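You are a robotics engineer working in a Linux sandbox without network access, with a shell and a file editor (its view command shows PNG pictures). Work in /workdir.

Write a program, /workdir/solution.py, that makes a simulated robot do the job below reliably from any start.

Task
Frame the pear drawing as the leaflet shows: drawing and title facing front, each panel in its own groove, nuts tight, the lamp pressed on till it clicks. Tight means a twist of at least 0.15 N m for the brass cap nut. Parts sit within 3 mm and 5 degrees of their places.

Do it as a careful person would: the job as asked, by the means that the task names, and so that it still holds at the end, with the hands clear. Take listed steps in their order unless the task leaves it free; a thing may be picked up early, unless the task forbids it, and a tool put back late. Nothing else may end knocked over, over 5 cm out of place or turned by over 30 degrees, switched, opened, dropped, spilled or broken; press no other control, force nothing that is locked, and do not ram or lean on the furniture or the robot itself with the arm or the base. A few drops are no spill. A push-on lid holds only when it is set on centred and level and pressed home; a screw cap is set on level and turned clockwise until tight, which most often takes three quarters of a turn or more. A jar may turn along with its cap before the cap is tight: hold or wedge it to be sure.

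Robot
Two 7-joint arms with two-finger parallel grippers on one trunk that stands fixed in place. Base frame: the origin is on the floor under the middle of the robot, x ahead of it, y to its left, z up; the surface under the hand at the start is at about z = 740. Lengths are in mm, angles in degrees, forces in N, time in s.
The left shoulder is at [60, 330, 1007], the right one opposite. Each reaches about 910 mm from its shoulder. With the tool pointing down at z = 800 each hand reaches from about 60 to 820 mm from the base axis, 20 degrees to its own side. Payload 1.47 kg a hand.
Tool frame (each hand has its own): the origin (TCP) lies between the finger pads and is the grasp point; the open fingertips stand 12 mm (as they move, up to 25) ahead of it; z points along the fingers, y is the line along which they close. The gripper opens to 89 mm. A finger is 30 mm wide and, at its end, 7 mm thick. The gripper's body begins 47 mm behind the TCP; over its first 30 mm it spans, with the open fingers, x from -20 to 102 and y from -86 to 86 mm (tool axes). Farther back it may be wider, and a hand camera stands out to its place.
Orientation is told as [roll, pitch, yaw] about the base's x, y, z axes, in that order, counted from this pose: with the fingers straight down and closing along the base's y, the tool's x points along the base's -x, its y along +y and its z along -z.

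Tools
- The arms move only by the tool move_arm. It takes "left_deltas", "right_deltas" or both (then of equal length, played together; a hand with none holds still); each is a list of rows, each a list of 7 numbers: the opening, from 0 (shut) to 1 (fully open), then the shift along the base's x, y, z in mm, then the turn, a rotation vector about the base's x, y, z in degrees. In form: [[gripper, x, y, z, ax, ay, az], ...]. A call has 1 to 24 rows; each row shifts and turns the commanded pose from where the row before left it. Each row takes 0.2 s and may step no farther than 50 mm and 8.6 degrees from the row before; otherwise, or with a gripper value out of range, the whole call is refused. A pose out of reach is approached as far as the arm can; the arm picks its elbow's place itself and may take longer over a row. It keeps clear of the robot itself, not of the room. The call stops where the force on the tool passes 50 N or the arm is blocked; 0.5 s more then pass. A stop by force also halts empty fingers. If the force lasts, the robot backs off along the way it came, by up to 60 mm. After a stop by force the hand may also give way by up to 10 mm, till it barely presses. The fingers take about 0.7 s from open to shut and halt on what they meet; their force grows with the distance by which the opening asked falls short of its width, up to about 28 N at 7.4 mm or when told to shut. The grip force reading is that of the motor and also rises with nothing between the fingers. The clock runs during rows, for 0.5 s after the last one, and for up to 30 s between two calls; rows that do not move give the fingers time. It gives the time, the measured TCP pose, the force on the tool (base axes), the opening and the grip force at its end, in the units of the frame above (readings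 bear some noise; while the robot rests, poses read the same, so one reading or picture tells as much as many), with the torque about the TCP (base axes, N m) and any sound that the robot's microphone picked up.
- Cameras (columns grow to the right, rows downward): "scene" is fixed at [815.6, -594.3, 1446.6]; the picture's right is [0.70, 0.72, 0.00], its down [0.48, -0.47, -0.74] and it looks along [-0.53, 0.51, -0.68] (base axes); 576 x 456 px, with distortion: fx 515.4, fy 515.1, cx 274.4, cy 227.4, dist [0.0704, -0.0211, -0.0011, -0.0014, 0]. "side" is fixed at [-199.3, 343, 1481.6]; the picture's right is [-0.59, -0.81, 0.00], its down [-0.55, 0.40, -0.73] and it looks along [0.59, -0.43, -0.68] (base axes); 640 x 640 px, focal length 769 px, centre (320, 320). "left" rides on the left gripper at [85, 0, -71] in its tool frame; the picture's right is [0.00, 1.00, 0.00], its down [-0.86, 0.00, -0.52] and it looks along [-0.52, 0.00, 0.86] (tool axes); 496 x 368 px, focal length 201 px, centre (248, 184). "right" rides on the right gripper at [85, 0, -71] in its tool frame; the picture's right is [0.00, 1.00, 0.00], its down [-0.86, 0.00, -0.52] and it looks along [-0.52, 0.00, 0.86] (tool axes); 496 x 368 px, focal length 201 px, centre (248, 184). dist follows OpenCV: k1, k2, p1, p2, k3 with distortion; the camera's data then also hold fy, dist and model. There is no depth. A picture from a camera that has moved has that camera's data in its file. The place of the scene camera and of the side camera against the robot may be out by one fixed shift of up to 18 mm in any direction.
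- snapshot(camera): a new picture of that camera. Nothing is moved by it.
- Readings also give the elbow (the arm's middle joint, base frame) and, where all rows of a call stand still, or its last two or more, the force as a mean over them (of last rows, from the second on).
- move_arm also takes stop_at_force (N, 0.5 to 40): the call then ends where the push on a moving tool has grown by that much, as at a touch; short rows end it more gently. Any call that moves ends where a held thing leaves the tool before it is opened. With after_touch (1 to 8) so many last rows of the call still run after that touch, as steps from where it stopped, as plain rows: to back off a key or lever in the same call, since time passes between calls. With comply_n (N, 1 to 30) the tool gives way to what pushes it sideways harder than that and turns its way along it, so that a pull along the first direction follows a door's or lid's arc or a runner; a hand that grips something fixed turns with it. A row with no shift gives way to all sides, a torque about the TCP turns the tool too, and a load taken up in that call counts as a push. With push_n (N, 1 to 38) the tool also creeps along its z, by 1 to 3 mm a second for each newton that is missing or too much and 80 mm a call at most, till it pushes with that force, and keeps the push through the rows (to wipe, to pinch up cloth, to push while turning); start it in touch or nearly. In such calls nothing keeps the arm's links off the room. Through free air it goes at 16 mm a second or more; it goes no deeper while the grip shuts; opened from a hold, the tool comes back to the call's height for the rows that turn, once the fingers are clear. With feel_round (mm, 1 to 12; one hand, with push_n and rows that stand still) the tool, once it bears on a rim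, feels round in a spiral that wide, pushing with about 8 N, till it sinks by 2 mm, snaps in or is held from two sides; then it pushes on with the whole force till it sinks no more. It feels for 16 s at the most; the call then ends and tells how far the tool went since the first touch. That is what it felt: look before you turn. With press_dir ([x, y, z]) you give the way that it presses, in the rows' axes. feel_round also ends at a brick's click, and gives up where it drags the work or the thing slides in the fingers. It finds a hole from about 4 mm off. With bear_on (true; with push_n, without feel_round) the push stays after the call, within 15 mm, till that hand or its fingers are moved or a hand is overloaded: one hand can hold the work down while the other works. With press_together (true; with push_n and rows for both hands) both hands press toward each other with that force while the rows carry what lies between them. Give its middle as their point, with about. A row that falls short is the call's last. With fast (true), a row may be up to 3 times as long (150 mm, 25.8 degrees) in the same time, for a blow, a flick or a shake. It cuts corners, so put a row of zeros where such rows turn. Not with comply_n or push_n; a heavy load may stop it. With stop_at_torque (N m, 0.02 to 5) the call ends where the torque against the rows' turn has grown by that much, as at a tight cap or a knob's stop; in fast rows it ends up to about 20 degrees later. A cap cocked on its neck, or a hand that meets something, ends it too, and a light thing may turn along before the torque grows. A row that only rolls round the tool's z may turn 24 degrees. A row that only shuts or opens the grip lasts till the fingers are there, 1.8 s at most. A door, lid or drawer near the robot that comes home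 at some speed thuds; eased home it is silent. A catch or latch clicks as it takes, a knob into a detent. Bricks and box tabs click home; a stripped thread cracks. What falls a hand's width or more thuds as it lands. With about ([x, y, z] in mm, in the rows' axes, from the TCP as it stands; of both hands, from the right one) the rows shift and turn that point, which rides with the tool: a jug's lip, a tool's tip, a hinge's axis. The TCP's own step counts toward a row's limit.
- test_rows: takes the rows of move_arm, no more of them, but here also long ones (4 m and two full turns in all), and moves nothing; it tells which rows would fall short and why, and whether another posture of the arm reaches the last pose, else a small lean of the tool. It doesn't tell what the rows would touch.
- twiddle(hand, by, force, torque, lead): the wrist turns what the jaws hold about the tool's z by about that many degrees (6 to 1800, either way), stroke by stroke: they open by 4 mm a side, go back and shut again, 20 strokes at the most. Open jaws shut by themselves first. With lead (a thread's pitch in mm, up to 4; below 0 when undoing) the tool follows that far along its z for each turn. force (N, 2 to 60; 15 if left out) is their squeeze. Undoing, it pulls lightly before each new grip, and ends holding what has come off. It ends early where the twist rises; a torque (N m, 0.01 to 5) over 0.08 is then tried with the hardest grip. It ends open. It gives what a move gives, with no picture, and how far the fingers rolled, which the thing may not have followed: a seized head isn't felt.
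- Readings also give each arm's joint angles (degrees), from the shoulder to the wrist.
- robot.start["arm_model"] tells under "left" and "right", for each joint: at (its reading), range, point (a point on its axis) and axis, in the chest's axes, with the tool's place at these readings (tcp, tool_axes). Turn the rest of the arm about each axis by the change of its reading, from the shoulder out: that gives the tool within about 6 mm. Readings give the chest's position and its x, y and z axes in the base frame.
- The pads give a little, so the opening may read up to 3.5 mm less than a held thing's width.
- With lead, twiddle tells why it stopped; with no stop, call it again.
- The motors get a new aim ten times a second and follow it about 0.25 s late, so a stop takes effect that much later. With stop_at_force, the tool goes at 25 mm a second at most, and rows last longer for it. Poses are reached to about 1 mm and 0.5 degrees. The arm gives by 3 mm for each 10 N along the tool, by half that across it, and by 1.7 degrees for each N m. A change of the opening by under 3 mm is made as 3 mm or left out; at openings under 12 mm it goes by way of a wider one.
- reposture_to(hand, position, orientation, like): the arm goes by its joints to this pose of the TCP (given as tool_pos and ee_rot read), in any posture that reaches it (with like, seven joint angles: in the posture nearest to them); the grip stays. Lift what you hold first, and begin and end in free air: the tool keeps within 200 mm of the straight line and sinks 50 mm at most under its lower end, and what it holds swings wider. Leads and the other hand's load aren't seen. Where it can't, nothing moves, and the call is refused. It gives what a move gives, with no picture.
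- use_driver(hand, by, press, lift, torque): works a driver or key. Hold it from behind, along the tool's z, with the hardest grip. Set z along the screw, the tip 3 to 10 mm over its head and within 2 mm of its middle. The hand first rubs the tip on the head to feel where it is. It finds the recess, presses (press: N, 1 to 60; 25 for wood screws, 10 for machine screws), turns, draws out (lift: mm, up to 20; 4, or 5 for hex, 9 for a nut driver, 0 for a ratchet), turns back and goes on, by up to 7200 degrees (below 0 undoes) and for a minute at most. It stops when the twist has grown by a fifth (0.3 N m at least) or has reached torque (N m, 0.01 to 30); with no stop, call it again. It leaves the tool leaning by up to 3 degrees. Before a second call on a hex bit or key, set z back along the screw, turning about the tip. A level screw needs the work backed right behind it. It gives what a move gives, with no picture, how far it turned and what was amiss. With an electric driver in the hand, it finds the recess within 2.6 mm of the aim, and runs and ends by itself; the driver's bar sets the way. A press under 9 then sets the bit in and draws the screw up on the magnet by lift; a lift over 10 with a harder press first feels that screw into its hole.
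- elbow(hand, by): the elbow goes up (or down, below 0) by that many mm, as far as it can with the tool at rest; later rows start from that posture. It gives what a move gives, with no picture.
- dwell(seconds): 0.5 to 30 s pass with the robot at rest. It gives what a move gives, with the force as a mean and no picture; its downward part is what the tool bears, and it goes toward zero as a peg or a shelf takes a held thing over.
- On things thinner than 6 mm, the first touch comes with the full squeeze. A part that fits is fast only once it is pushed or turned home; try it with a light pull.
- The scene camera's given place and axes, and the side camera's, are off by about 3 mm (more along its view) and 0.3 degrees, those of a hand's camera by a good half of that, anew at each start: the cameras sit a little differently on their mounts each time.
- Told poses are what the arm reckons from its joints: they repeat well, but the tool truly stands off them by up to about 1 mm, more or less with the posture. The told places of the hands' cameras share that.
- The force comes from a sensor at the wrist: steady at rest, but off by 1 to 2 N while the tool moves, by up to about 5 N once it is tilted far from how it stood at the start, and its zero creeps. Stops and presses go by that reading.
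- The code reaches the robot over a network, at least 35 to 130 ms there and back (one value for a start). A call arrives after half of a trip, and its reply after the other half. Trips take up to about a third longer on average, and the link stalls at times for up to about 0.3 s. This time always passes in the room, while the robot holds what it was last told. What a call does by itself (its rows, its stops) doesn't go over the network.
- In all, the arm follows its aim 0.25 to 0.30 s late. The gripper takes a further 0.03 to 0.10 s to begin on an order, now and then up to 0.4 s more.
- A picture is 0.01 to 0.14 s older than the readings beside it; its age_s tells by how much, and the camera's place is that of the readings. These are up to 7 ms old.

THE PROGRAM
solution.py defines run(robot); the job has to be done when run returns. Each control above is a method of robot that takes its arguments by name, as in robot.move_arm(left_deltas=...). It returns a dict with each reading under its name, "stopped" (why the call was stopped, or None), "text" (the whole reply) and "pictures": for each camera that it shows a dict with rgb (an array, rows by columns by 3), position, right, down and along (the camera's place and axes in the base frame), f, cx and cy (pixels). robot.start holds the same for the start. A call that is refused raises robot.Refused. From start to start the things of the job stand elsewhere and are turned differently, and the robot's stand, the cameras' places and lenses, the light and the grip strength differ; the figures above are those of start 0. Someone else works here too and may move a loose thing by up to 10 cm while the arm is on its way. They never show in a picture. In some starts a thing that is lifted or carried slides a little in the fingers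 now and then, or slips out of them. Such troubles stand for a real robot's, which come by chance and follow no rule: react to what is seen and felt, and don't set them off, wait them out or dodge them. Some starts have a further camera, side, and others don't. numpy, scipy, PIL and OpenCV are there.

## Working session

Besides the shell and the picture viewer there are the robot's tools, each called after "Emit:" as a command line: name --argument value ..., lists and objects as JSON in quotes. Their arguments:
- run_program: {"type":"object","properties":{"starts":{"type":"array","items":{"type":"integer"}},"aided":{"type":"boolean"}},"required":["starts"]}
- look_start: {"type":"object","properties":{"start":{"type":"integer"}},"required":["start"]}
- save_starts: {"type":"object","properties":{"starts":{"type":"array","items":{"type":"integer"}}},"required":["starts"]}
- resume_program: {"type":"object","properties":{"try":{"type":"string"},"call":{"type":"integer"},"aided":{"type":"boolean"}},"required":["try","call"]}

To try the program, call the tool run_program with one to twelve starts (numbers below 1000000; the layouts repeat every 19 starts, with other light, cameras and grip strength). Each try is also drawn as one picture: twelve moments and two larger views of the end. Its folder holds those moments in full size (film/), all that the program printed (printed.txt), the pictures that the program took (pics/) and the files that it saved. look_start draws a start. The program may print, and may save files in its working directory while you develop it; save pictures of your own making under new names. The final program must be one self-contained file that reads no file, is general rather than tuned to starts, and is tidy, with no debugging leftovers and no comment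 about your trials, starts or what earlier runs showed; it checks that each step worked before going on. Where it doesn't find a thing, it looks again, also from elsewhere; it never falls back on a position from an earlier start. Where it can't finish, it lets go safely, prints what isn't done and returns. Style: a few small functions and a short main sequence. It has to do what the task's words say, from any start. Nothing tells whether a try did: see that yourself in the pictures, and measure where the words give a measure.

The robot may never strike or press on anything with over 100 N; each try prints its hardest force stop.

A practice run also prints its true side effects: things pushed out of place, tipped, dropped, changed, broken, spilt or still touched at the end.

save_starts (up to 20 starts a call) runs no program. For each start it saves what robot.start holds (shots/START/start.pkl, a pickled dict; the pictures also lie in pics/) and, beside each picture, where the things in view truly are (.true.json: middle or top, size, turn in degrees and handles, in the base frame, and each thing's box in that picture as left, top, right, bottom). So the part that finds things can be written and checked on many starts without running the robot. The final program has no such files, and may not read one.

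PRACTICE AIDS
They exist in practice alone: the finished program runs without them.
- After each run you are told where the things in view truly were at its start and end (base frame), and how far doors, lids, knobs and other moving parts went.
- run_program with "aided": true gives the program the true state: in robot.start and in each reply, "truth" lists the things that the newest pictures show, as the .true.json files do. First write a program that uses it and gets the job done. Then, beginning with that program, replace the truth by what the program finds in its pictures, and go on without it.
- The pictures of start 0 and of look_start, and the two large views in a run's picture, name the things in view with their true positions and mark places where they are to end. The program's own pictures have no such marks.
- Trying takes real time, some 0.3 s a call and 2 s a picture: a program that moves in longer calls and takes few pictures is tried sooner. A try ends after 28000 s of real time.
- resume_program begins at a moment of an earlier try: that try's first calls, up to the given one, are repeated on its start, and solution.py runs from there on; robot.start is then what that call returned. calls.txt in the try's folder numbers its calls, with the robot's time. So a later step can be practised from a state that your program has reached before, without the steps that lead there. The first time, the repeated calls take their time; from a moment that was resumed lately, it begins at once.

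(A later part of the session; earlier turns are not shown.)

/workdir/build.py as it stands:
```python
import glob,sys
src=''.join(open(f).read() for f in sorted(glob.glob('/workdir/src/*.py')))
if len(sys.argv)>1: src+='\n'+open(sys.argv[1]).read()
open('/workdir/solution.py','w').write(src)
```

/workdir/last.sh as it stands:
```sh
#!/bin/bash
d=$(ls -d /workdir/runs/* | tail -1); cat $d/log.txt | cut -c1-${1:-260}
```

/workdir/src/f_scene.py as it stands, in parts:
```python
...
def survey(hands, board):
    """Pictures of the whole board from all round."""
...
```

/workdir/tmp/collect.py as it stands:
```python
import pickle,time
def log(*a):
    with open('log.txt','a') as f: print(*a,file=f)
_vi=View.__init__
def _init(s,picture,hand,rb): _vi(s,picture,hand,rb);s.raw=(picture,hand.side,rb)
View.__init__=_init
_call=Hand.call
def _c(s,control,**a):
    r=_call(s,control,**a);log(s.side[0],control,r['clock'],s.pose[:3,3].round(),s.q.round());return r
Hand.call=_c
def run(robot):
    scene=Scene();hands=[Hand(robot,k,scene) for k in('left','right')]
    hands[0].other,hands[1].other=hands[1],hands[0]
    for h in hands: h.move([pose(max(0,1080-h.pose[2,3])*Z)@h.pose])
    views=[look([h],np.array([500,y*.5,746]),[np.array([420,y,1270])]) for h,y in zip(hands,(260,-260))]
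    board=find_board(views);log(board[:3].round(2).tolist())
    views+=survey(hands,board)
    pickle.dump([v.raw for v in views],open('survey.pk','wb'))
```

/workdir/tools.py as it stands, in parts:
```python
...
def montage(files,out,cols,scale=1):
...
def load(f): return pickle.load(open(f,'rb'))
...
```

Emit:
run_program --starts '[0,18]'

```text
start 0: the program ran to its end; ended at 44 s after 25 calls; force stops 0; side effects: none; picture: runs/020_start0/film.png
truly, at the start (base frame, mm): short bottom rail middle [213.0, -72.0, 754.0], turned -90.0 degrees; grooved post middle [253.0, -424.0, 757.0], turned 179.0 degrees; grooved post middle [548.0, -137.0, 751.0], turned -164.0 degrees; clear pane middle [423.0, 190.0, 824.0], turned -90.0 degrees; window mount middle [337.0, 190.0, 824.0], turned -90.0 degrees; pear drawing middle [378.0, 190.0, 824.0], turned -90.0 degrees; backing board middle [468.0, 190.0, 824.0], turned -90.0 degrees; long top rail middle [270.0, -240.0, 767.0], turned -90.0 degrees; lamp arm middle [455.0, -450.0, 778.0], turned -90.0 degrees; title plate middle [260.0, 195.0, 763.0], turned -90.0 degrees; brass cap nut middle [370.0, -295.0, 756.0], turned -90.0 degrees; brass cap nut middle [371.0, -335.0, 756.0], turned 113.0 degrees; picture lamp middle [347.0, -432.0, 754.0], turned -56.0 degrees; frame plinth middle [400.0, -95.0, 762.0], turned -90.0 degrees; green parts board middle [365.0, -95.0, 758.0], turned -90.0 degrees; framing leaflet middle [692.0, -107.0, 873.0], turned -78.0 degrees
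truly, at the end (base frame, mm): short bottom rail middle [213.0, -72.0, 754.0], turned -90.0 degrees; grooved post middle [253.0, -424.0, 757.0], turned 179.0 degrees; grooved post middle [548.0, -137.0, 751.0], turned -164.0 degrees; clear pane middle [423.0, 190.0, 824.0], turned -90.0 degrees; window mount middle [337.0, 190.0, 824.0], turned -90.0 degrees; pear drawing middle [378.0, 190.0, 824.0], turned -90.0 degrees; backing board middle [468.0, 190.0, 824.0], turned -90.0 degrees; long top rail middle [270.0, -240.0, 767.0], turned -90.0 degrees; lamp arm middle [455.0, -450.0, 778.0], turned -90.0 degrees; title plate middle [260.0, 195.0, 763.0], turned -90.0 degrees; brass cap nut middle [370.0, -295.0, 756.0], turned -90.0 degrees; brass cap nut middle [371.0, -335.0, 756.0], turned 113.0 degrees; picture lamp middle [347.0, -432.0, 754.0], turned -56.0 degrees; green parts board middle [365.0, -95.0, 758.0], turned -90.0 degrees

start 18: the program ran to its end; ended at 44 s after 23 calls; force stops 0; side effects: none; picture: runs/020_start18/film.png
truly, at the start (base frame, mm): short bottom rail middle [475.0, 238.0, 754.0], turned -90.0 degrees; grooved post middle [682.0, -171.0, 849.0], turned 146.0 degrees; grooved post middle [720.0, -321.0, 766.0], turned 95.0 degrees; clear pane middle [673.0, 290.0, 824.0], turned -90.0 degrees; window mount middle [587.0, 290.0, 824.0], turned -90.0 degrees; pear drawing middle [628.0, 290.0, 824.0], turned -90.0 degrees; backing board middle [718.0, 290.0, 824.0], turned -90.0 degrees; long top rail middle [520.0, -140.0, 767.0], turned -90.0 degrees; lamp arm middle [705.0, -351.0, 778.0], turned -87.0 degrees; title plate middle [510.0, 295.0, 763.0], turned -90.0 degrees; brass cap nut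 middle [620.0, -195.0, 756.0], turned -90.0 degrees; brass cap nut middle [620.0, -255.0, 756.0], turned -90.0 degrees; picture lamp middle [591.0, -337.0, 754.0], turned 100.0 degrees; frame plinth middle [650.0, 5.0, 762.0], turned -90.0 degrees; green parts board middle [615.0, 5.0, 758.0], turned -90.0 degrees
truly, at the end (base frame, mm): short bottom rail middle [475.0, 238.0, 754.0], turned -90.0 degrees; grooved post middle [682.0, -171.0, 849.0], turned 146.0 degrees; grooved post middle [720.0, -321.0, 766.0], turned 95.0 degrees; clear pane middle [673.0, 290.0, 824.0], turned -90.0 degrees; window mount middle [587.0, 290.0, 824.0], turned -90.0 degrees; pear drawing middle [628.0, 290.0, 824.0], turned -90.0 degrees; backing board middle [718.0, 290.0, 824.0], turned -90.0 degrees; long top rail middle [520.0, -140.0, 767.0], turned -90.0 degrees; lamp arm middle [705.0, -351.0, 778.0], turned -87.0 degrees; title plate middle [510.0, 295.0, 763.0], turned -90.0 degrees; brass cap nut middle [620.0, -195.0, 756.0], turned -90.0 degrees; brass cap nut middle [620.0, -255.0, 756.0], turned -90.0 degrees; picture lamp middle [591.0, -337.0, 754.0], turned 100.0 degrees; framing leaflet middle [884.0, -77.0, 873.0], turned -91.0 degrees; frame plinth middle [650.0, 5.0, 762.0], turned -90.0 degrees; green parts board middle [615.0, 5.0, 758.0], turned -90.0 degrees
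```

```bash
cd /workdir; ./last.sh; python -c "
from tools import *
montage([p['rgb'][...,::-1].copy() for d in sorted(glob.glob('runs/020*')) for p,_,_ in load(d+'/survey.pk')],'tmp/m1.png',5,.75)"
```

```text
l move_arm 0.8 [ 402.  230. 1080.] [  83.  -40.  -46.  120.  -28.   91. -136.]
r move_arm 1.6 [ 449. -114. 1079.] [  34.   -7.   -5.  106.   -1.   81. -150.]
l move_arm 4.7 [ 461.  280. 1169.] [  78.  -35.  -64.   99.    2.   92. -106.]
r move_arm 7.7 [ 478. -261. 1176.] [  17.    2.  -23.   82.   25.  110. -154.]
[[1.0, 0.0, 0.0, 650.0], [0.0, 1.0, 0.0, 10.0], [0.0, 0.0, 1.0, 746.0]]
l move_arm 11.1 [ 519.  345. 1070.] [  92.  -40.  -81.   99.  -15.   87. -138.]
r move_arm 14.0 [ 527.  -21. 1076.] [  37.   24.   -6.   67.    6.   95. -149.]
r move_arm 18.6 [ 501. -481. 1100.] [  -8.   10.  -29.   87.   32.  103. -161.]
r move_arm 21.4 [ 650. -271. 1054.] [   6.   37.  -21.   56.   38.  104. -130.]
r move_arm 27.9 [ 692. -458. 1114.] [-13.  46. -29.  33.  49. 106. -48.]
r move_arm 29.1 [ 718. -461. 1064.] [-13.  51. -28.  32.  49. 101. -49.]
r move_arm 34.9 [ 719. -141. 1066.] [ 29.  39. -34.  54.  34.  82. -27.]
l move_arm 39.9 [ 718.  156. 1066.] [ 35.  42. -50.  56.  49.  85. -33.]
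l move_arm 44.2 [ 606.  380. 1068.] [ 82.  18. -99. 107.  30.  59.   6.]
```

View /workdir/tmp/m1.png

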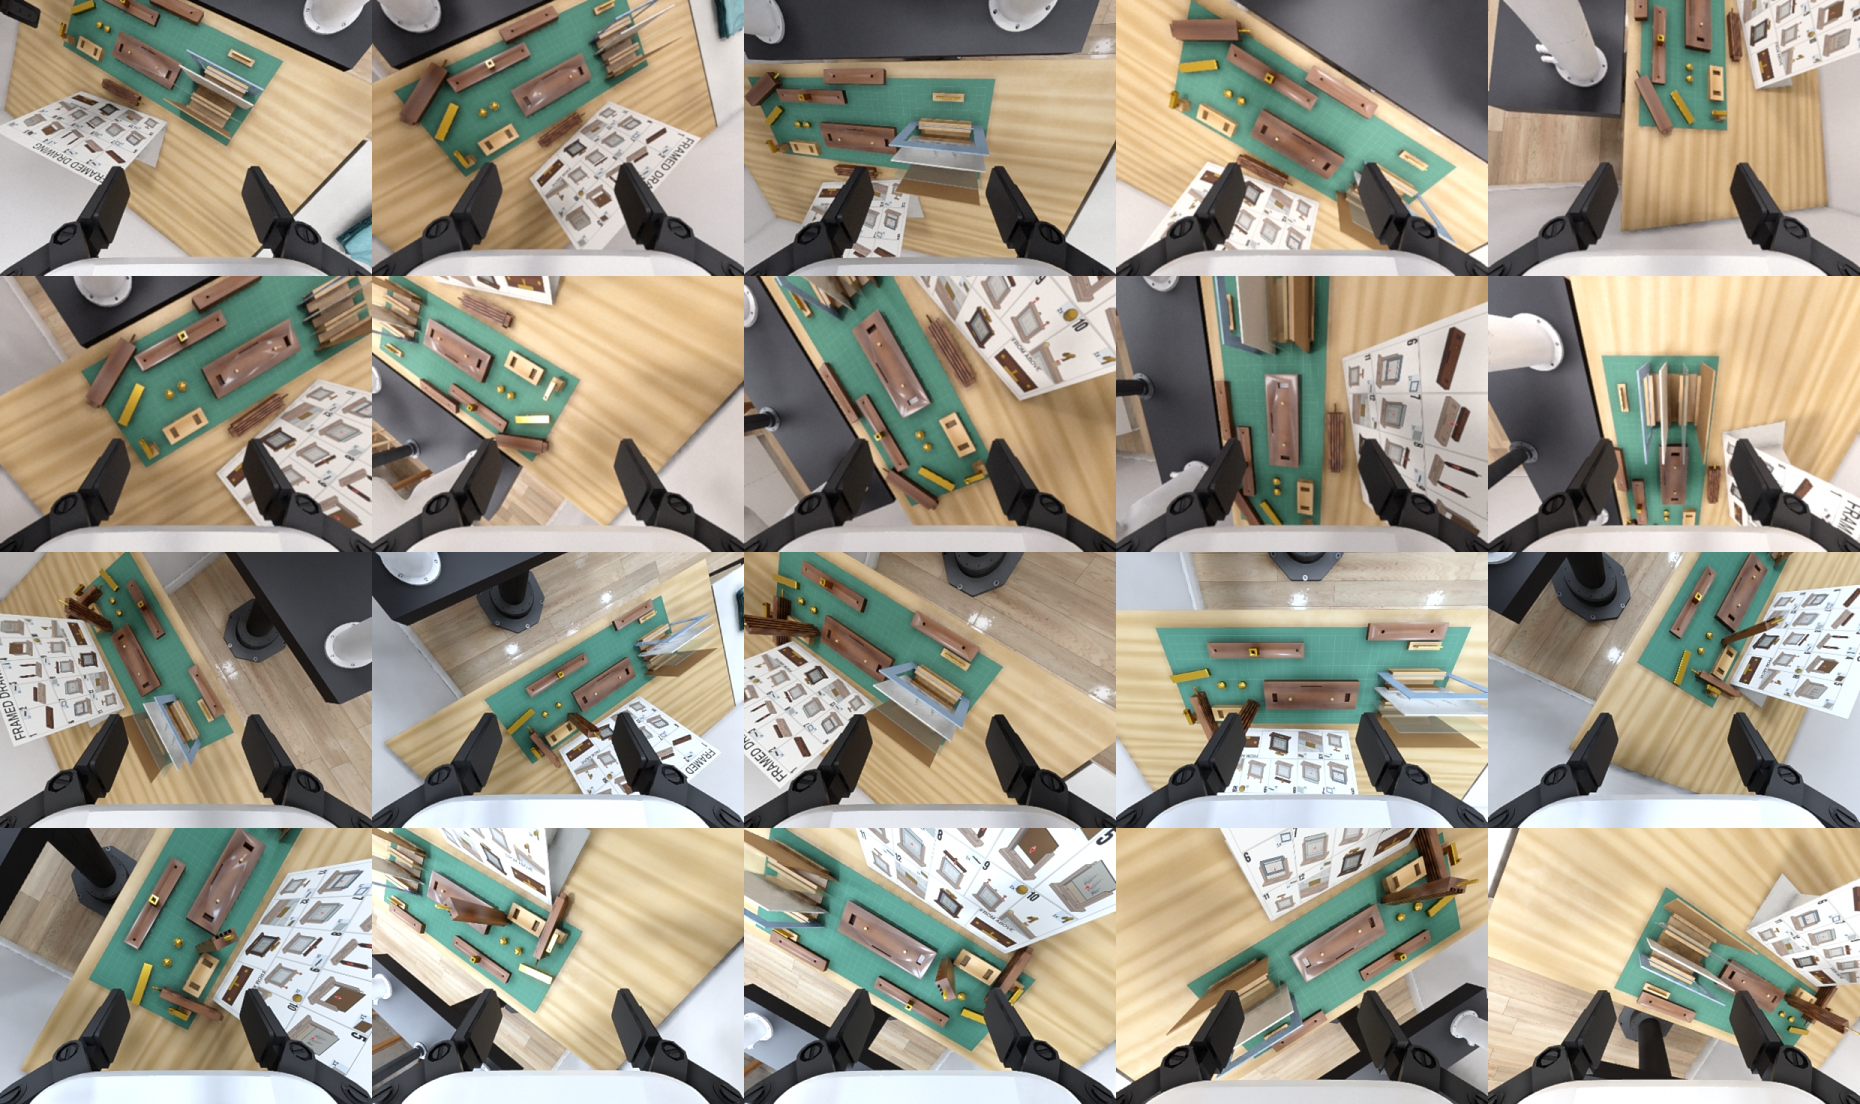

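```bash
cd /workdir; wc -l src/*.py tmp/collect.py dev.py tools.py build.py; cat src/a_geom.py src/b_kit.py
```

```text
  187 src/a_geom.py
   51 src/b_kit.py
  140 src/c_vision.py
   91 src/d_arm.py
  168 src/e_hand.py
   43 src/f_scene.py
   18 tmp/collect.py
   20 dev.py
   37 tools.py
    4 build.py
  759 total
"""Frames the pear drawing: plinth, rail, posts, four panels, top rail, nuts, lamp arm, lamp, title.

Each part is found in the hand cameras' pictures by its known shape, gripped where the hand is free
both at its start and at its place, measured again in the fingers, and then felt into its seat.
Lengths are in mm, angles in degrees; poses are 4 x 4 matrices in the base frame.
"""
import itertools

import cv2
import numpy as np
from scipy import ndimage
from scipy.spatial.transform import Rotation


class Trouble(Exception):
    """A step did not go as it should."""


# ---------------------------------------------------------------- poses

X, Y, Z = np.eye(3)
inv = np.linalg.inv


def pose(p=(0, 0, 0), turn=(0, 0, 0)):
    """The pose at p, turned by a rotation vector or matrix."""
    T = np.eye(4)
    turn = np.asarray(turn, float)
    T[:3, :3] = turn if turn.ndim == 2 else cv2.Rodrigues(np.radians(turn))[0]
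    T[:3, 3] = p
    return T


def aimed(p, z, y):
    """The pose at p with this z axis, and its y axis as near to y as it can be."""
    z = unit(np.asarray(z, float))
    x = unit(np.cross(y, z))
    return pose(p, np.c_[x, np.cross(z, x), z])


def apply(T, points):
    return np.asarray(points, float) @ T[:3, :3].T + T[:3, 3]


def gap(A, B):
    """Shift and turn, in the base's axes, that lead from A to B."""
    turn = Rotation.from_matrix(B[..., :3, :3] @ np.swapaxes(A[..., :3, :3], -1, -2))
    return B[..., :3, 3] - A[..., :3, 3], turn.as_rotvec(degrees=True)


def norm(v):
    return np.linalg.norm(v, axis=-1)


def unit(v):
    return v / (norm(v)[..., None] + 1e-9)


def angle(a, b):
    return np.degrees(np.arccos(np.clip((unit(a) * unit(b)).sum(-1), -1, 1)))


# ---------------------------------------------------------------- boxes, as matrices that map the cube [-1, 1]^3

CUBE = np.array(list(itertools.product((-1, 1), repeat=3)), float)
SIDE_PAIRS = np.array(list(itertools.combinations(range(6), 2))).T
NO_BOXES = np.zeros((0, 4, 4))


def span(middle, width):
    return middle - width / 2, middle + width / 2


def box(x, y, z):
    """Each argument is a span, or a width about zero."""
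    lo, hi = np.array([span(0, a) if np.isscalar(a) else a for a in (x, y, z)], float).T
    return pose((lo + hi) / 2, np.diag(np.abs(hi - lo) / 2))


def grown(boxes, by):
    boxes = np.array(boxes)
    boxes[..., :3, :3] *= 1 + by / np.linalg.norm(boxes[..., :3, :3], axis=-2, keepdims=True)
    return boxes


def separation(sets, boxes, reach=40.0):
    """For each set of boxes (n x m), its distance from the other boxes: below 0 inside, at most reach."""
    spread = np.abs(sets[:, :, None, :3, :3]).sum(-1) + np.abs(boxes[:, :3, :3]).sum(-1) + reach
    n, m, k = np.nonzero((np.abs(sets[:, :, None, :3, 3] - boxes[:, :3, 3]) < spread).all(-1))
    a, b = sets[n, m, :3], boxes[k, :3]
    sides = np.concatenate([a[..., :3], b[..., :3]], 2)
    axes = unit(np.cross(sides[..., SIDE_PAIRS[0]], sides[..., SIDE_PAIRS[1]], axis=1).transpose(0, 2, 1) + 1e-3)
    gaps = np.abs(axes @ (a - b)[..., 3:])[..., 0] - np.abs(axes @ sides).sum(2)
    least = np.full(len(sets), reach)
    np.minimum.at(least, n, gaps.max(1, initial=-1e9))
    return least


def in_boxes(points, boxes):
    """The points in the coordinates of each box (boxes x 3 x points)."""
    return (inv(boxes) @ np.c_[points, np.ones(len(points))].T)[:, :3]


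def within(points, boxes):
    return (np.abs(in_boxes(points, boxes)) < 1).all(1).any(0)


def hidden(points, eye, boxes):
    """Which of the points lie behind a box, seen from eye."""
    local = in_boxes(np.vstack([points, eye]), boxes).astype(np.float32)
    start, ray = local[..., :-1], local[..., -1:] - local[..., :-1]
    ray[ray == 0] = 1e-9
    middle, half = -start / ray, np.abs(1 / ray)
    enter, leave = (middle - half).max(1), (middle + half).min(1)
    return ((enter < leave) & (leave > 0) & (enter < 1)).any(0)


def box_edges(b):
    pairs = [(p, q) for p, q in itertools.combinations(CUBE, 2) if np.count_nonzero(p - q) == 1]
    return list(apply(b, pairs))


def rim(x, y, z):
    """The four edges of a level rectangle."""
    return [edge for edge in box_edges(box(x, y, (z - 1, z))) if edge[:, 2].min() > z - 0.5]


def circle(x, y, z, radius, sides=16):
    a = np.linspace(0, 2 * np.pi, sides, endpoint=False)
    return np.c_[x + radius * np.cos(a), y + radius * np.sin(a), np.full(sides, z)]


def loop(points):
    return list(np.stack([points, np.roll(points, 1, 0)], 1))


def turned(x, y, profile):
    """Points on an upright turned body; the profile lists (radius, z)."""
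    return np.vstack([circle(x, y, z, radius, 24) for radius, z in profile])


def dotted(lines, spacing):
    """Points spaced along the lines, and the lines' directions there."""
    lines = np.reshape(lines, (-1, 2, 3))
    along = lines[:, 1] - lines[:, 0]
    counts = np.maximum(1, norm(along) // spacing).astype(int)
    k = np.repeat(np.arange(len(lines)), counts)
    share = (np.arange(len(k)) - np.repeat(np.cumsum(counts) - counts, counts) + 1) / (counts[k] + 1)
    return lines[k, 0] + share[:, None] * along[k], unit(along[k])


class Shape:
    """Boxes, further lines drawn on them, and round bodies."""

    def __init__(self, boxes, lines=(), rounds=(), spacing=3.0):
        self.rounds, self.spacing = rounds, spacing
        self.blocks = np.reshape(boxes, (-1, 4, 4))
        self.boxes = np.array(list(boxes) + [box(*zip(r.min(0), r.max(0))) for r in rounds])
        self.corners = np.vstack([apply(b, CUBE) for b in self.boxes])
        self.middle = self.boxes[0, :3, 3]
        self.dots = dotted([edge for b in boxes for edge in box_edges(b)] + list(lines), spacing)

    def outline(self, eye):
        """Points on the edges that show from eye, and the edges' directions."""
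        lines = []
        for points in self.rounds:
            seen = apply(inv(aimed(eye, points.mean(0) - eye, (0.3, 0.5, 0.7))), points)
            hull = cv2.convexHull((1000 * seen[:, :2] / seen[:, 2:]).astype(np.float32), returnPoints=False)
            lines += loop(points[hull[:, 0]])
        points, along = map(np.vstack, zip(self.dots, dotted(lines, self.spacing)))
        seen = ~hidden(points, eye, grown(self.blocks, -0.15))
        return points[seen], along[seen]


class Thing:
    """A shape with a name and a pose (None while it isn't known)."""

    def __init__(self, name, shape, at=None):
        self.name, self.shape, self.pose = name, shape, at

    @property
    def boxes(self):
        return self.pose @ self.shape.boxes

    @property
    def middle(self):
        return apply(self.pose, self.shape.middle)


# ---------------------------------------------------------------- the kit's shapes

# The plinth's frame (middle of its underside, x toward the back) is the frame of the whole board.
DOWELS = [turned(5, y, [(4, 22), (4, 31)]) for y in (-60, 60)]
PLINTH = Shape([box(90, 270, (0, 22))], rim(span(5, 28), span(106, 14), 22) + rim(span(5, 28), span(-106, 14), 22)
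               + rim(span(-31, 4), 61, 22), DOWELS)
MAT = Shape([box((-185, 115), 800, (-6, 0))], spacing=8)
TABLE = box((-500, 700), 1600, (-100, -6))
RACK_SLOTS = (68, 23, -22, -63)
HOLDERS = Shape([box((-80, 85), span(285, 112), (0, 30)), box(span(-140, 22), span(290, 80), (0, 14)),
                 box(span(65, 46), span(-240, 100), (0, 20)), box(span(75, 28), span(-355, 28), (0, 30))])
LEAFLET = Shape([pose((0, 0, -6), (0, 30, 0)) @ box((0, 3), 420, (0, 305))], spacing=8)

SHORT_RAIL = Shape([box(40, 189, (0, 16))], loop(circle(0, 60, 16, 4.3, 8)) + loop(circle(0, -60, 16, 4.3, 8)))
LONG_RAIL = Shape([box(40, 248, (0, 16)), box(18, 18, (16, 42))],
                  loop(circle(0, 106, 16, 3.2, 8)) + loop(circle(0, -106, 16, 3.2, 8)))
# A post stands on its tenon, with its grooves toward +y.
GROOVES = (11.25, 3.75, -3.75, -11.25)
POST = Shape([box(40, 22, (14, 179)), box(27.4, 13.4, (0, 14))], rounds=[turned(0, 0, [(2.5, 179), (2.5, 206)])])
PANEL = Shape([box(3, 200, (0, 148))])
NUT = Shape([], rounds=[turned(0, 0, [(11.8, 0), (11.8, 11), (10, 15), (6, 18.6), (2, 20)])])
LAMP_ARM = Shape([box((-45, 6), 12, (37, 49)), box(8, 8, (0, 37)), box(span(-39, 6), 6, (49, 57))], spacing=1.5)
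LAMP = Shape([box(22, 110, (0, 16))], spacing=2)
TITLE = Shape([box(3, 60, (0, 26))], spacing=1.5)


# ---------------------------------------------------------------- the hand's shape (tool frame)

FULL_OPENING = 88.7
CAMERA = aimed((85, 0, -71), (-0.515, 0, 0.857), (-0.857, 0, -0.515))
CAMERA_BOXES = np.array([box((68, 110), 36, (-112, -62)), box((36, 72), 18, (-140, -96))])


def fingertip(width):
    """How far the fingertips stand ahead of the TCP."""
    return np.sqrt(55 ** 2 - (width / 2 - 9) ** 2) - 30


def gripper_boxes(width):
    w, tip = width / 2, fingertip(width)
    finger = [box(30, (w, w + 7), (tip - 38, tip)), box(18, (w + 7, w + 12), (tip - 38, tip - 7)),
              box(34, (w + 2, w + 23), (tip - 54, tip - 36)), box(30, (w + 5, w + 34), (tip - 68, tip - 52)),
              box(24, (w + 10, w / 2 + 64), (-92, tip - 66))]
    body = [box(54, 104, (-90, -47)), box(76, 104, (-150, -90)), box((-58, -30), 34, (-130, -88))]
    return np.concatenate([finger, np.diag([1, -1, 1, 1]) @ finger, body])


def hand_boxes(width):
    return np.concatenate([gripper_boxes(width), CAMERA_BOXES])
```

```bash
cd /workdir; cat src/c_vision.py src/d_arm.py
```

```text
# ---------------------------------------------------------------- fitting shapes to pictures

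class View:
    """A picture of a hand's camera. Its pose is the told one, put right by the hand's mount."""

    def __init__(self, picture, hand, robot_boxes):
        axes = np.c_[picture["right"], picture["down"], picture["along"]]
        self.told = pose(picture["position"], Rotation.from_matrix(axes).as_matrix())
        self.hand, self.robot_boxes = hand, robot_boxes
        self.f, self.centre = picture["f"], np.array([picture["cx"], picture["cy"]]) - 0.5
        self.image = cv2.GaussianBlur(picture["rgb"].astype(np.float32), (0, 0), 0.6)
        self.size = np.array(self.image.shape[1::-1])

    @property
    def pose(self):
        return self.told @ self.hand.mount

    @property
    def eye(self):
        return self.pose[:3, 3]

    def project(self, points):
        T = self.pose
        p = (points - T[:3, 3]) @ T[:3, :3]
        return self.centre + self.f * p[..., :2] / np.maximum(p[..., 2:], 1e-3)

    def inside(self, pixels):
        return ((pixels > 3) & (pixels < self.size - 4)).all(-1)

    def shows(self, points, blockers=NO_BOXES):
        return self.inside(self.project(points)) & ~hidden(points, self.eye, np.vstack([self.robot_boxes, blockers]))

    def sample(self, image, points):
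        """The image's values at these points."""
        column, row = np.moveaxis(np.clip(self.project(points) + 0.5, 0, self.size - 1).astype(int), -1, 0)
        return image[row, column]

    def cover(self, boxes):
        """Which pixels the boxes cover."""
        mask = np.zeros(self.image.shape[:2], np.uint8)
        for b in boxes:
            points = apply(b, np.vstack([CUBE, dotted(box_edges(pose()), 0.2)[0]]))
            pixels = self.project(points[(points - self.eye) @ self.pose[:3, 2] > 10])
            if len(pixels):
                cv2.fillConvexPoly(mask, cv2.convexHull(np.round(pixels).astype(np.int32)), 1)
        return mask > 0

    def edges(self, shape, T, blockers=NO_BOXES):
        """The shape's edge points that show here (base frame), their pixels, and the edges' normals."""
        points, along = shape.outline(apply(inv(T), self.eye))
        points, along = apply(T, points), along @ T[:3, :3].T
        ok = self.shows(points, blockers)
        pixels = self.project(points[ok])
        tangent = unit(self.project(points[ok] + along[ok]) - pixels)
        return points[ok], pixels, tangent[:, ::-1] * (1, -1)

    def steps(self, pixels, normals, reach):
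        """How far along each normal the picture's nearest clear edge lies, and a weight for its contrast."""
        if not len(pixels):
            return np.zeros(0), np.zeros(0)
        at = np.arange(-reach - 1.5, reach + 1.6, 0.5)
        line = pixels[:, None] + at[:, None] * normals[:, None]
        tangent = normals[:, None, ::-1] * (1, -1)
        colour = sum(cv2.remap(self.image, (line + k * tangent).astype(np.float32), None, cv2.INTER_LINEAR,
                               borderMode=cv2.BORDER_REPLICATE) for k in (-1.2, 0, 1.2)) / 3
        slope = norm(colour[:, 2:] - colour[:, :-2]) / np.sqrt(colour[:, 1:-1].mean(2) / 100 + 0.1)
        before, here, after, at = slope[:, :-2], slope[:, 1:-1], slope[:, 2:], at[2:-2]
        peak = (here >= before) & (here >= after)
        best = np.arange(len(here)), np.argmax(peak * np.sqrt(here) * np.exp(-(at / reach) ** 2), 1)
        a, b, c = before[best], here[best], after[best]
        offset = at[best[1]] + np.clip(0.25 * (a - c) / np.minimum(a - 2 * b + c, -1e-6), -0.5, 0.5)
        return offset, peak[best] * np.clip((b - 3) / 10, 0, 1)

    def pull(self, points, normals):
        """How the pixels move along the normals as the points move (per mm, base axes)."""
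        R = self.pose[:3, :3]
        p = (points - self.eye) @ R
        return self.f / p[:, 2:] * np.c_[normals, -(normals * p[:, :2]).sum(1) / p[:, 2]] @ R.T


def twist_rows(points, pull, frame):
    """The pulls per mm of shift and per degree of turn, in the axes of frame and about its origin."""
    R = frame[:3, :3]
    return np.c_[pull @ R, np.radians(np.cross(points - frame[:3, 3], pull) @ R)]


def robust_step(rows, offsets, weights, reach, sigma, so_far):
    """The least-squares step that closes the offsets, outliers faded, with a prior of sigma on the total."""
    step, stiffness = np.zeros(rows.shape[1]), np.asarray(sigma, float) ** -2.0
    for spread in (0.8, 0.5, 0.35, 0.25, 0.25):
        w = weights / (1 + ((offsets - rows @ step) / (spread * reach)) ** 2) ** 2 / (0.6 * reach) ** 2
        step = np.linalg.solve(rows.T @ (rows * w[:, None]) + np.diag(stiffness),
                               rows.T @ (w * offsets) - stiffness * so_far)
    return step


def fit(jobs, views, blockers=NO_BOXES, reaches=(5, 3, 2, 1.5, 1.5), slack=0.1, mounts=False):
    """The poses at which the shapes' edges lie on those of the pictures.

    A job is (shape, pose, sigma, frame): sigma tells how far the shape may shift and turn in that frame.
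    Each camera may stand off by slack; with mounts, how the cameras sit on the hands is found as well."""
    hands = list(dict.fromkeys(view.hand for view in views)) if mounts else []
    sigma = np.concatenate([job[2] for job in jobs] + [[1.5] * 3 + [0.2] * 3] * len(hands) + [[slack] * 3] * len(views))
    total, poses = np.zeros(len(sigma)), [job[1] for job in jobs]
    for reach in reaches:
        for k, hand in enumerate(hands, len(jobs)):
            hand.mount = pose(*total[6 * k:6 * k + 6].reshape(2, 3))
        found = []
        for (j, (shape, _, _, frame)), (k, view) in itertools.product(enumerate(jobs), enumerate(views)):
            own = slice(len(sigma) - 3 * k - 3, len(sigma) - 3 * k)
            others = [T @ job[0].boxes for i, (job, T) in enumerate(zip(jobs, poses)) if i != j]
            before = grown(np.vstack([blockers] + others), -0.3)
            points, pixels, normals = view.edges(shape, pose(total[own]) @ poses[j], before)
            pull, rows = view.pull(points, normals), np.zeros((len(points), len(sigma)))
            rows[:, 6 * j:6 * j + 6], rows[:, own] = twist_rows(points, pull, frame), pull
            if mounts:
                mount = 6 * (len(jobs) + hands.index(view.hand))
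                rows[:, mount:mount + 6] = -twist_rows(points, pull, view.pose)
            found.append((rows, *view.steps(pixels, normals, reach)))
        total += robust_step(*map(np.concatenate, zip(*found)), reach, sigma, total)
        poses = [frame @ pose(*total[6 * j:6 * j + 6].reshape(2, 3)) @ inv(frame) @ T
                 for j, (_, T, _, frame) in enumerate(jobs)]
    return poses


def fit_one(shape, T, sigma, views, blockers=NO_BOXES, reaches=(5, 3, 2, 1.5)):
    """As fit, for one shape that may shift and turn in the base's axes."""
    return fit([(shape, T, sigma, pose(apply(T, shape.middle)))], views, blockers, reaches)[0]


def support(shape, T, views, blockers=NO_BOXES):
    """The share of the shape's visible edge points that lie on an edge of the pictures."""
    hits = []
    for view in views:
        offset, weight = view.steps(*view.edges(shape, T, blockers)[1:], 1.5)
        hits.append(weight * np.exp(-(offset / 0.9) ** 2))
    hits = np.concatenate(hits)
    return hits.sum() / (len(hits) + 10)


# ---------------------------------------------------------------- arms

def tool_pose(reply, side):
    turn = Rotation.from_euler("xyz", reply[side + "_ee_rot"], degrees=True).as_matrix()
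    return pose(reply[side + "_tool_pos"], turn @ np.diag([-1.0, 1, -1]))


class Arm:
    """One arm's kinematics; works on whole batches of postures (n x 7)."""

    def __init__(self, start, side):
        model = start["arm_model"][side]
        chest = pose(start["chest position"], np.transpose(start["chest axes"]))
        self.at, self.range = np.array(model["at"]), np.array(model["range"])
        self.points, self.axes = apply(chest, model["point"]), unit(np.array(model["axis"]) @ chest[:3, :3].T)
        self.cross = np.cross(np.eye(3), self.axes[:, None])
        self.tool = chest @ pose(model["tcp"], Rotation.from_matrix(np.transpose(model["tool_axes"])).as_matrix())
        self.shoulder = self.points[1]
        self.column = pose(self.shoulder) @ box(110, 110, (-300, 70))
        bones = [(self.points[1], self.points[3], self.axes[3], 110, 130), (self.points[3], self.points[5], self.axes[3], 110, 150),
                 (self.points[5], self.points[6] - 97 * self.tool[:3, 2], self.axes[5], 100, 140),
                 (self.points[6] - 97 * self.tool[:3, 2], self.points[6] - 45 * self.tool[:3, 2], self.axes[5], 90, 90)]
        self.bones = np.array([aimed(a, b - a, y) @ box(deep, wide, (-45, norm(b - a) + 45))
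                               for a, b, y, deep, wide in bones])

    def links(self, q):
        """How each link has moved since the start."""
        a = np.radians(q - self.at)[..., None, None]
        links = np.tile(np.eye(4), (len(q), 7, 1, 1))
        links[..., :3, :3] += np.sin(a) * self.cross + (1 - np.cos(a)) * (self.cross @ self.cross)
        links[..., :3, 3] = self.points - (links[..., :3, :3] @ self.points[..., None])[..., 0]
        for j in range(1, 7):
            links[:, j] = links[:, j - 1] @ links[:, j]
        return links

    def tools(self, q):
        return self.links(q)[:, 6] @ self.tool

    def boxes(self, q):
        """Upper arm, forearm and the two parts of the wrist."""
        return self.links(q)[:, [2, 4, 5, 5]] @ self.bones

    def slack(self, q):
        """How far the joints are from their ends, and the elbow from stretched."""
        return np.minimum(np.minimum(q - self.range[:, 0], self.range[:, 1] - q).min(-1), (q[..., 3] - 20) / 2)

    def solve(self, targets, q, rounds=4, swing=None):
        """The postures nearest to q that put the tool at the targets, and by how much they miss.

        With swing, the upper arm's roll is drawn toward that angle as well."""
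        q = np.array(np.broadcast_to(q, (len(targets), 7)), float)
        for left in range(rounds, -1, -1):
            links = self.links(q)
            T = links[:, 6] @ self.tool
            shift, turn = gap(T, targets)
            error = np.c_[shift, 300 * np.radians(turn)]
            if not left:
                return q, norm(error)
            axes = (links[..., :3, :3] @ self.axes[..., None])[..., 0]
            points = (links[..., :3, :3] @ self.points[..., None])[..., 0] + links[..., :3, 3]
            J = np.concatenate([np.cross(axes, T[:, None, :3, 3] - points), 300 * axes], 2)
            drift = np.zeros_like(q)
            if swing is not None and left > 3:
                drift[:, 2] = np.radians(np.clip(swing - q[:, 2], -25, 25))
            error = error * np.minimum(1, 150 / (norm(error)[:, None] + 1e-9)) - (drift[:, None] @ J)[:, 0]
            step = J @ np.linalg.solve(J.transpose(0, 2, 1) @ J + 100 * np.eye(6), error[..., None])
            q += np.degrees(step[..., 0] + drift)

    def postures(self, targets, swing=0):
        """Elbow-up postures for the targets, and by how much they miss."""
        q = np.tile([0, 0, 0, 110, 0, 70, 0.0], (len(targets), 1))
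        ahead = self.tools(q[:1])[0, :2, 3] - self.shoulder[:2]
        wrist = (targets[:, :3, 3] - 200 * targets[:, :3, 2] - self.shoulder)[:, :2]
        q[:, 0] = np.degrees(np.angle((wrist @ (1, 1j)) / (ahead @ (1, 1j)))) * self.axes[0, 2]
        R = self.tools(q)[:, :3, :3].transpose(0, 2, 1) @ targets[:, :3, :3]
        roll = np.degrees(np.arctan2(R[:, 1, 0] - R[:, 0, 1], R[:, 0, 0] + R[:, 1, 1]))
        q[:, 6] = roll * np.sign(self.axes[6] @ self.tool[:3, 2])
        q, miss = self.solve(targets, q, 16, swing)
        q[:, ::2] = (q[:, ::2] + 180) % 360 - 180
        return q, miss

    def track(self, paths, q):
        """The postures in which the controller follows each path (n x m poses) from q, and the worst miss."""
        postures, misses = [], []
        for targets in np.swapaxes(paths, 0, 1):
            q, miss = self.solve(targets, q)
            postures.append(q)
            misses.append(miss)
        return np.stack(postures, 1), np.max(misses, 0)
```

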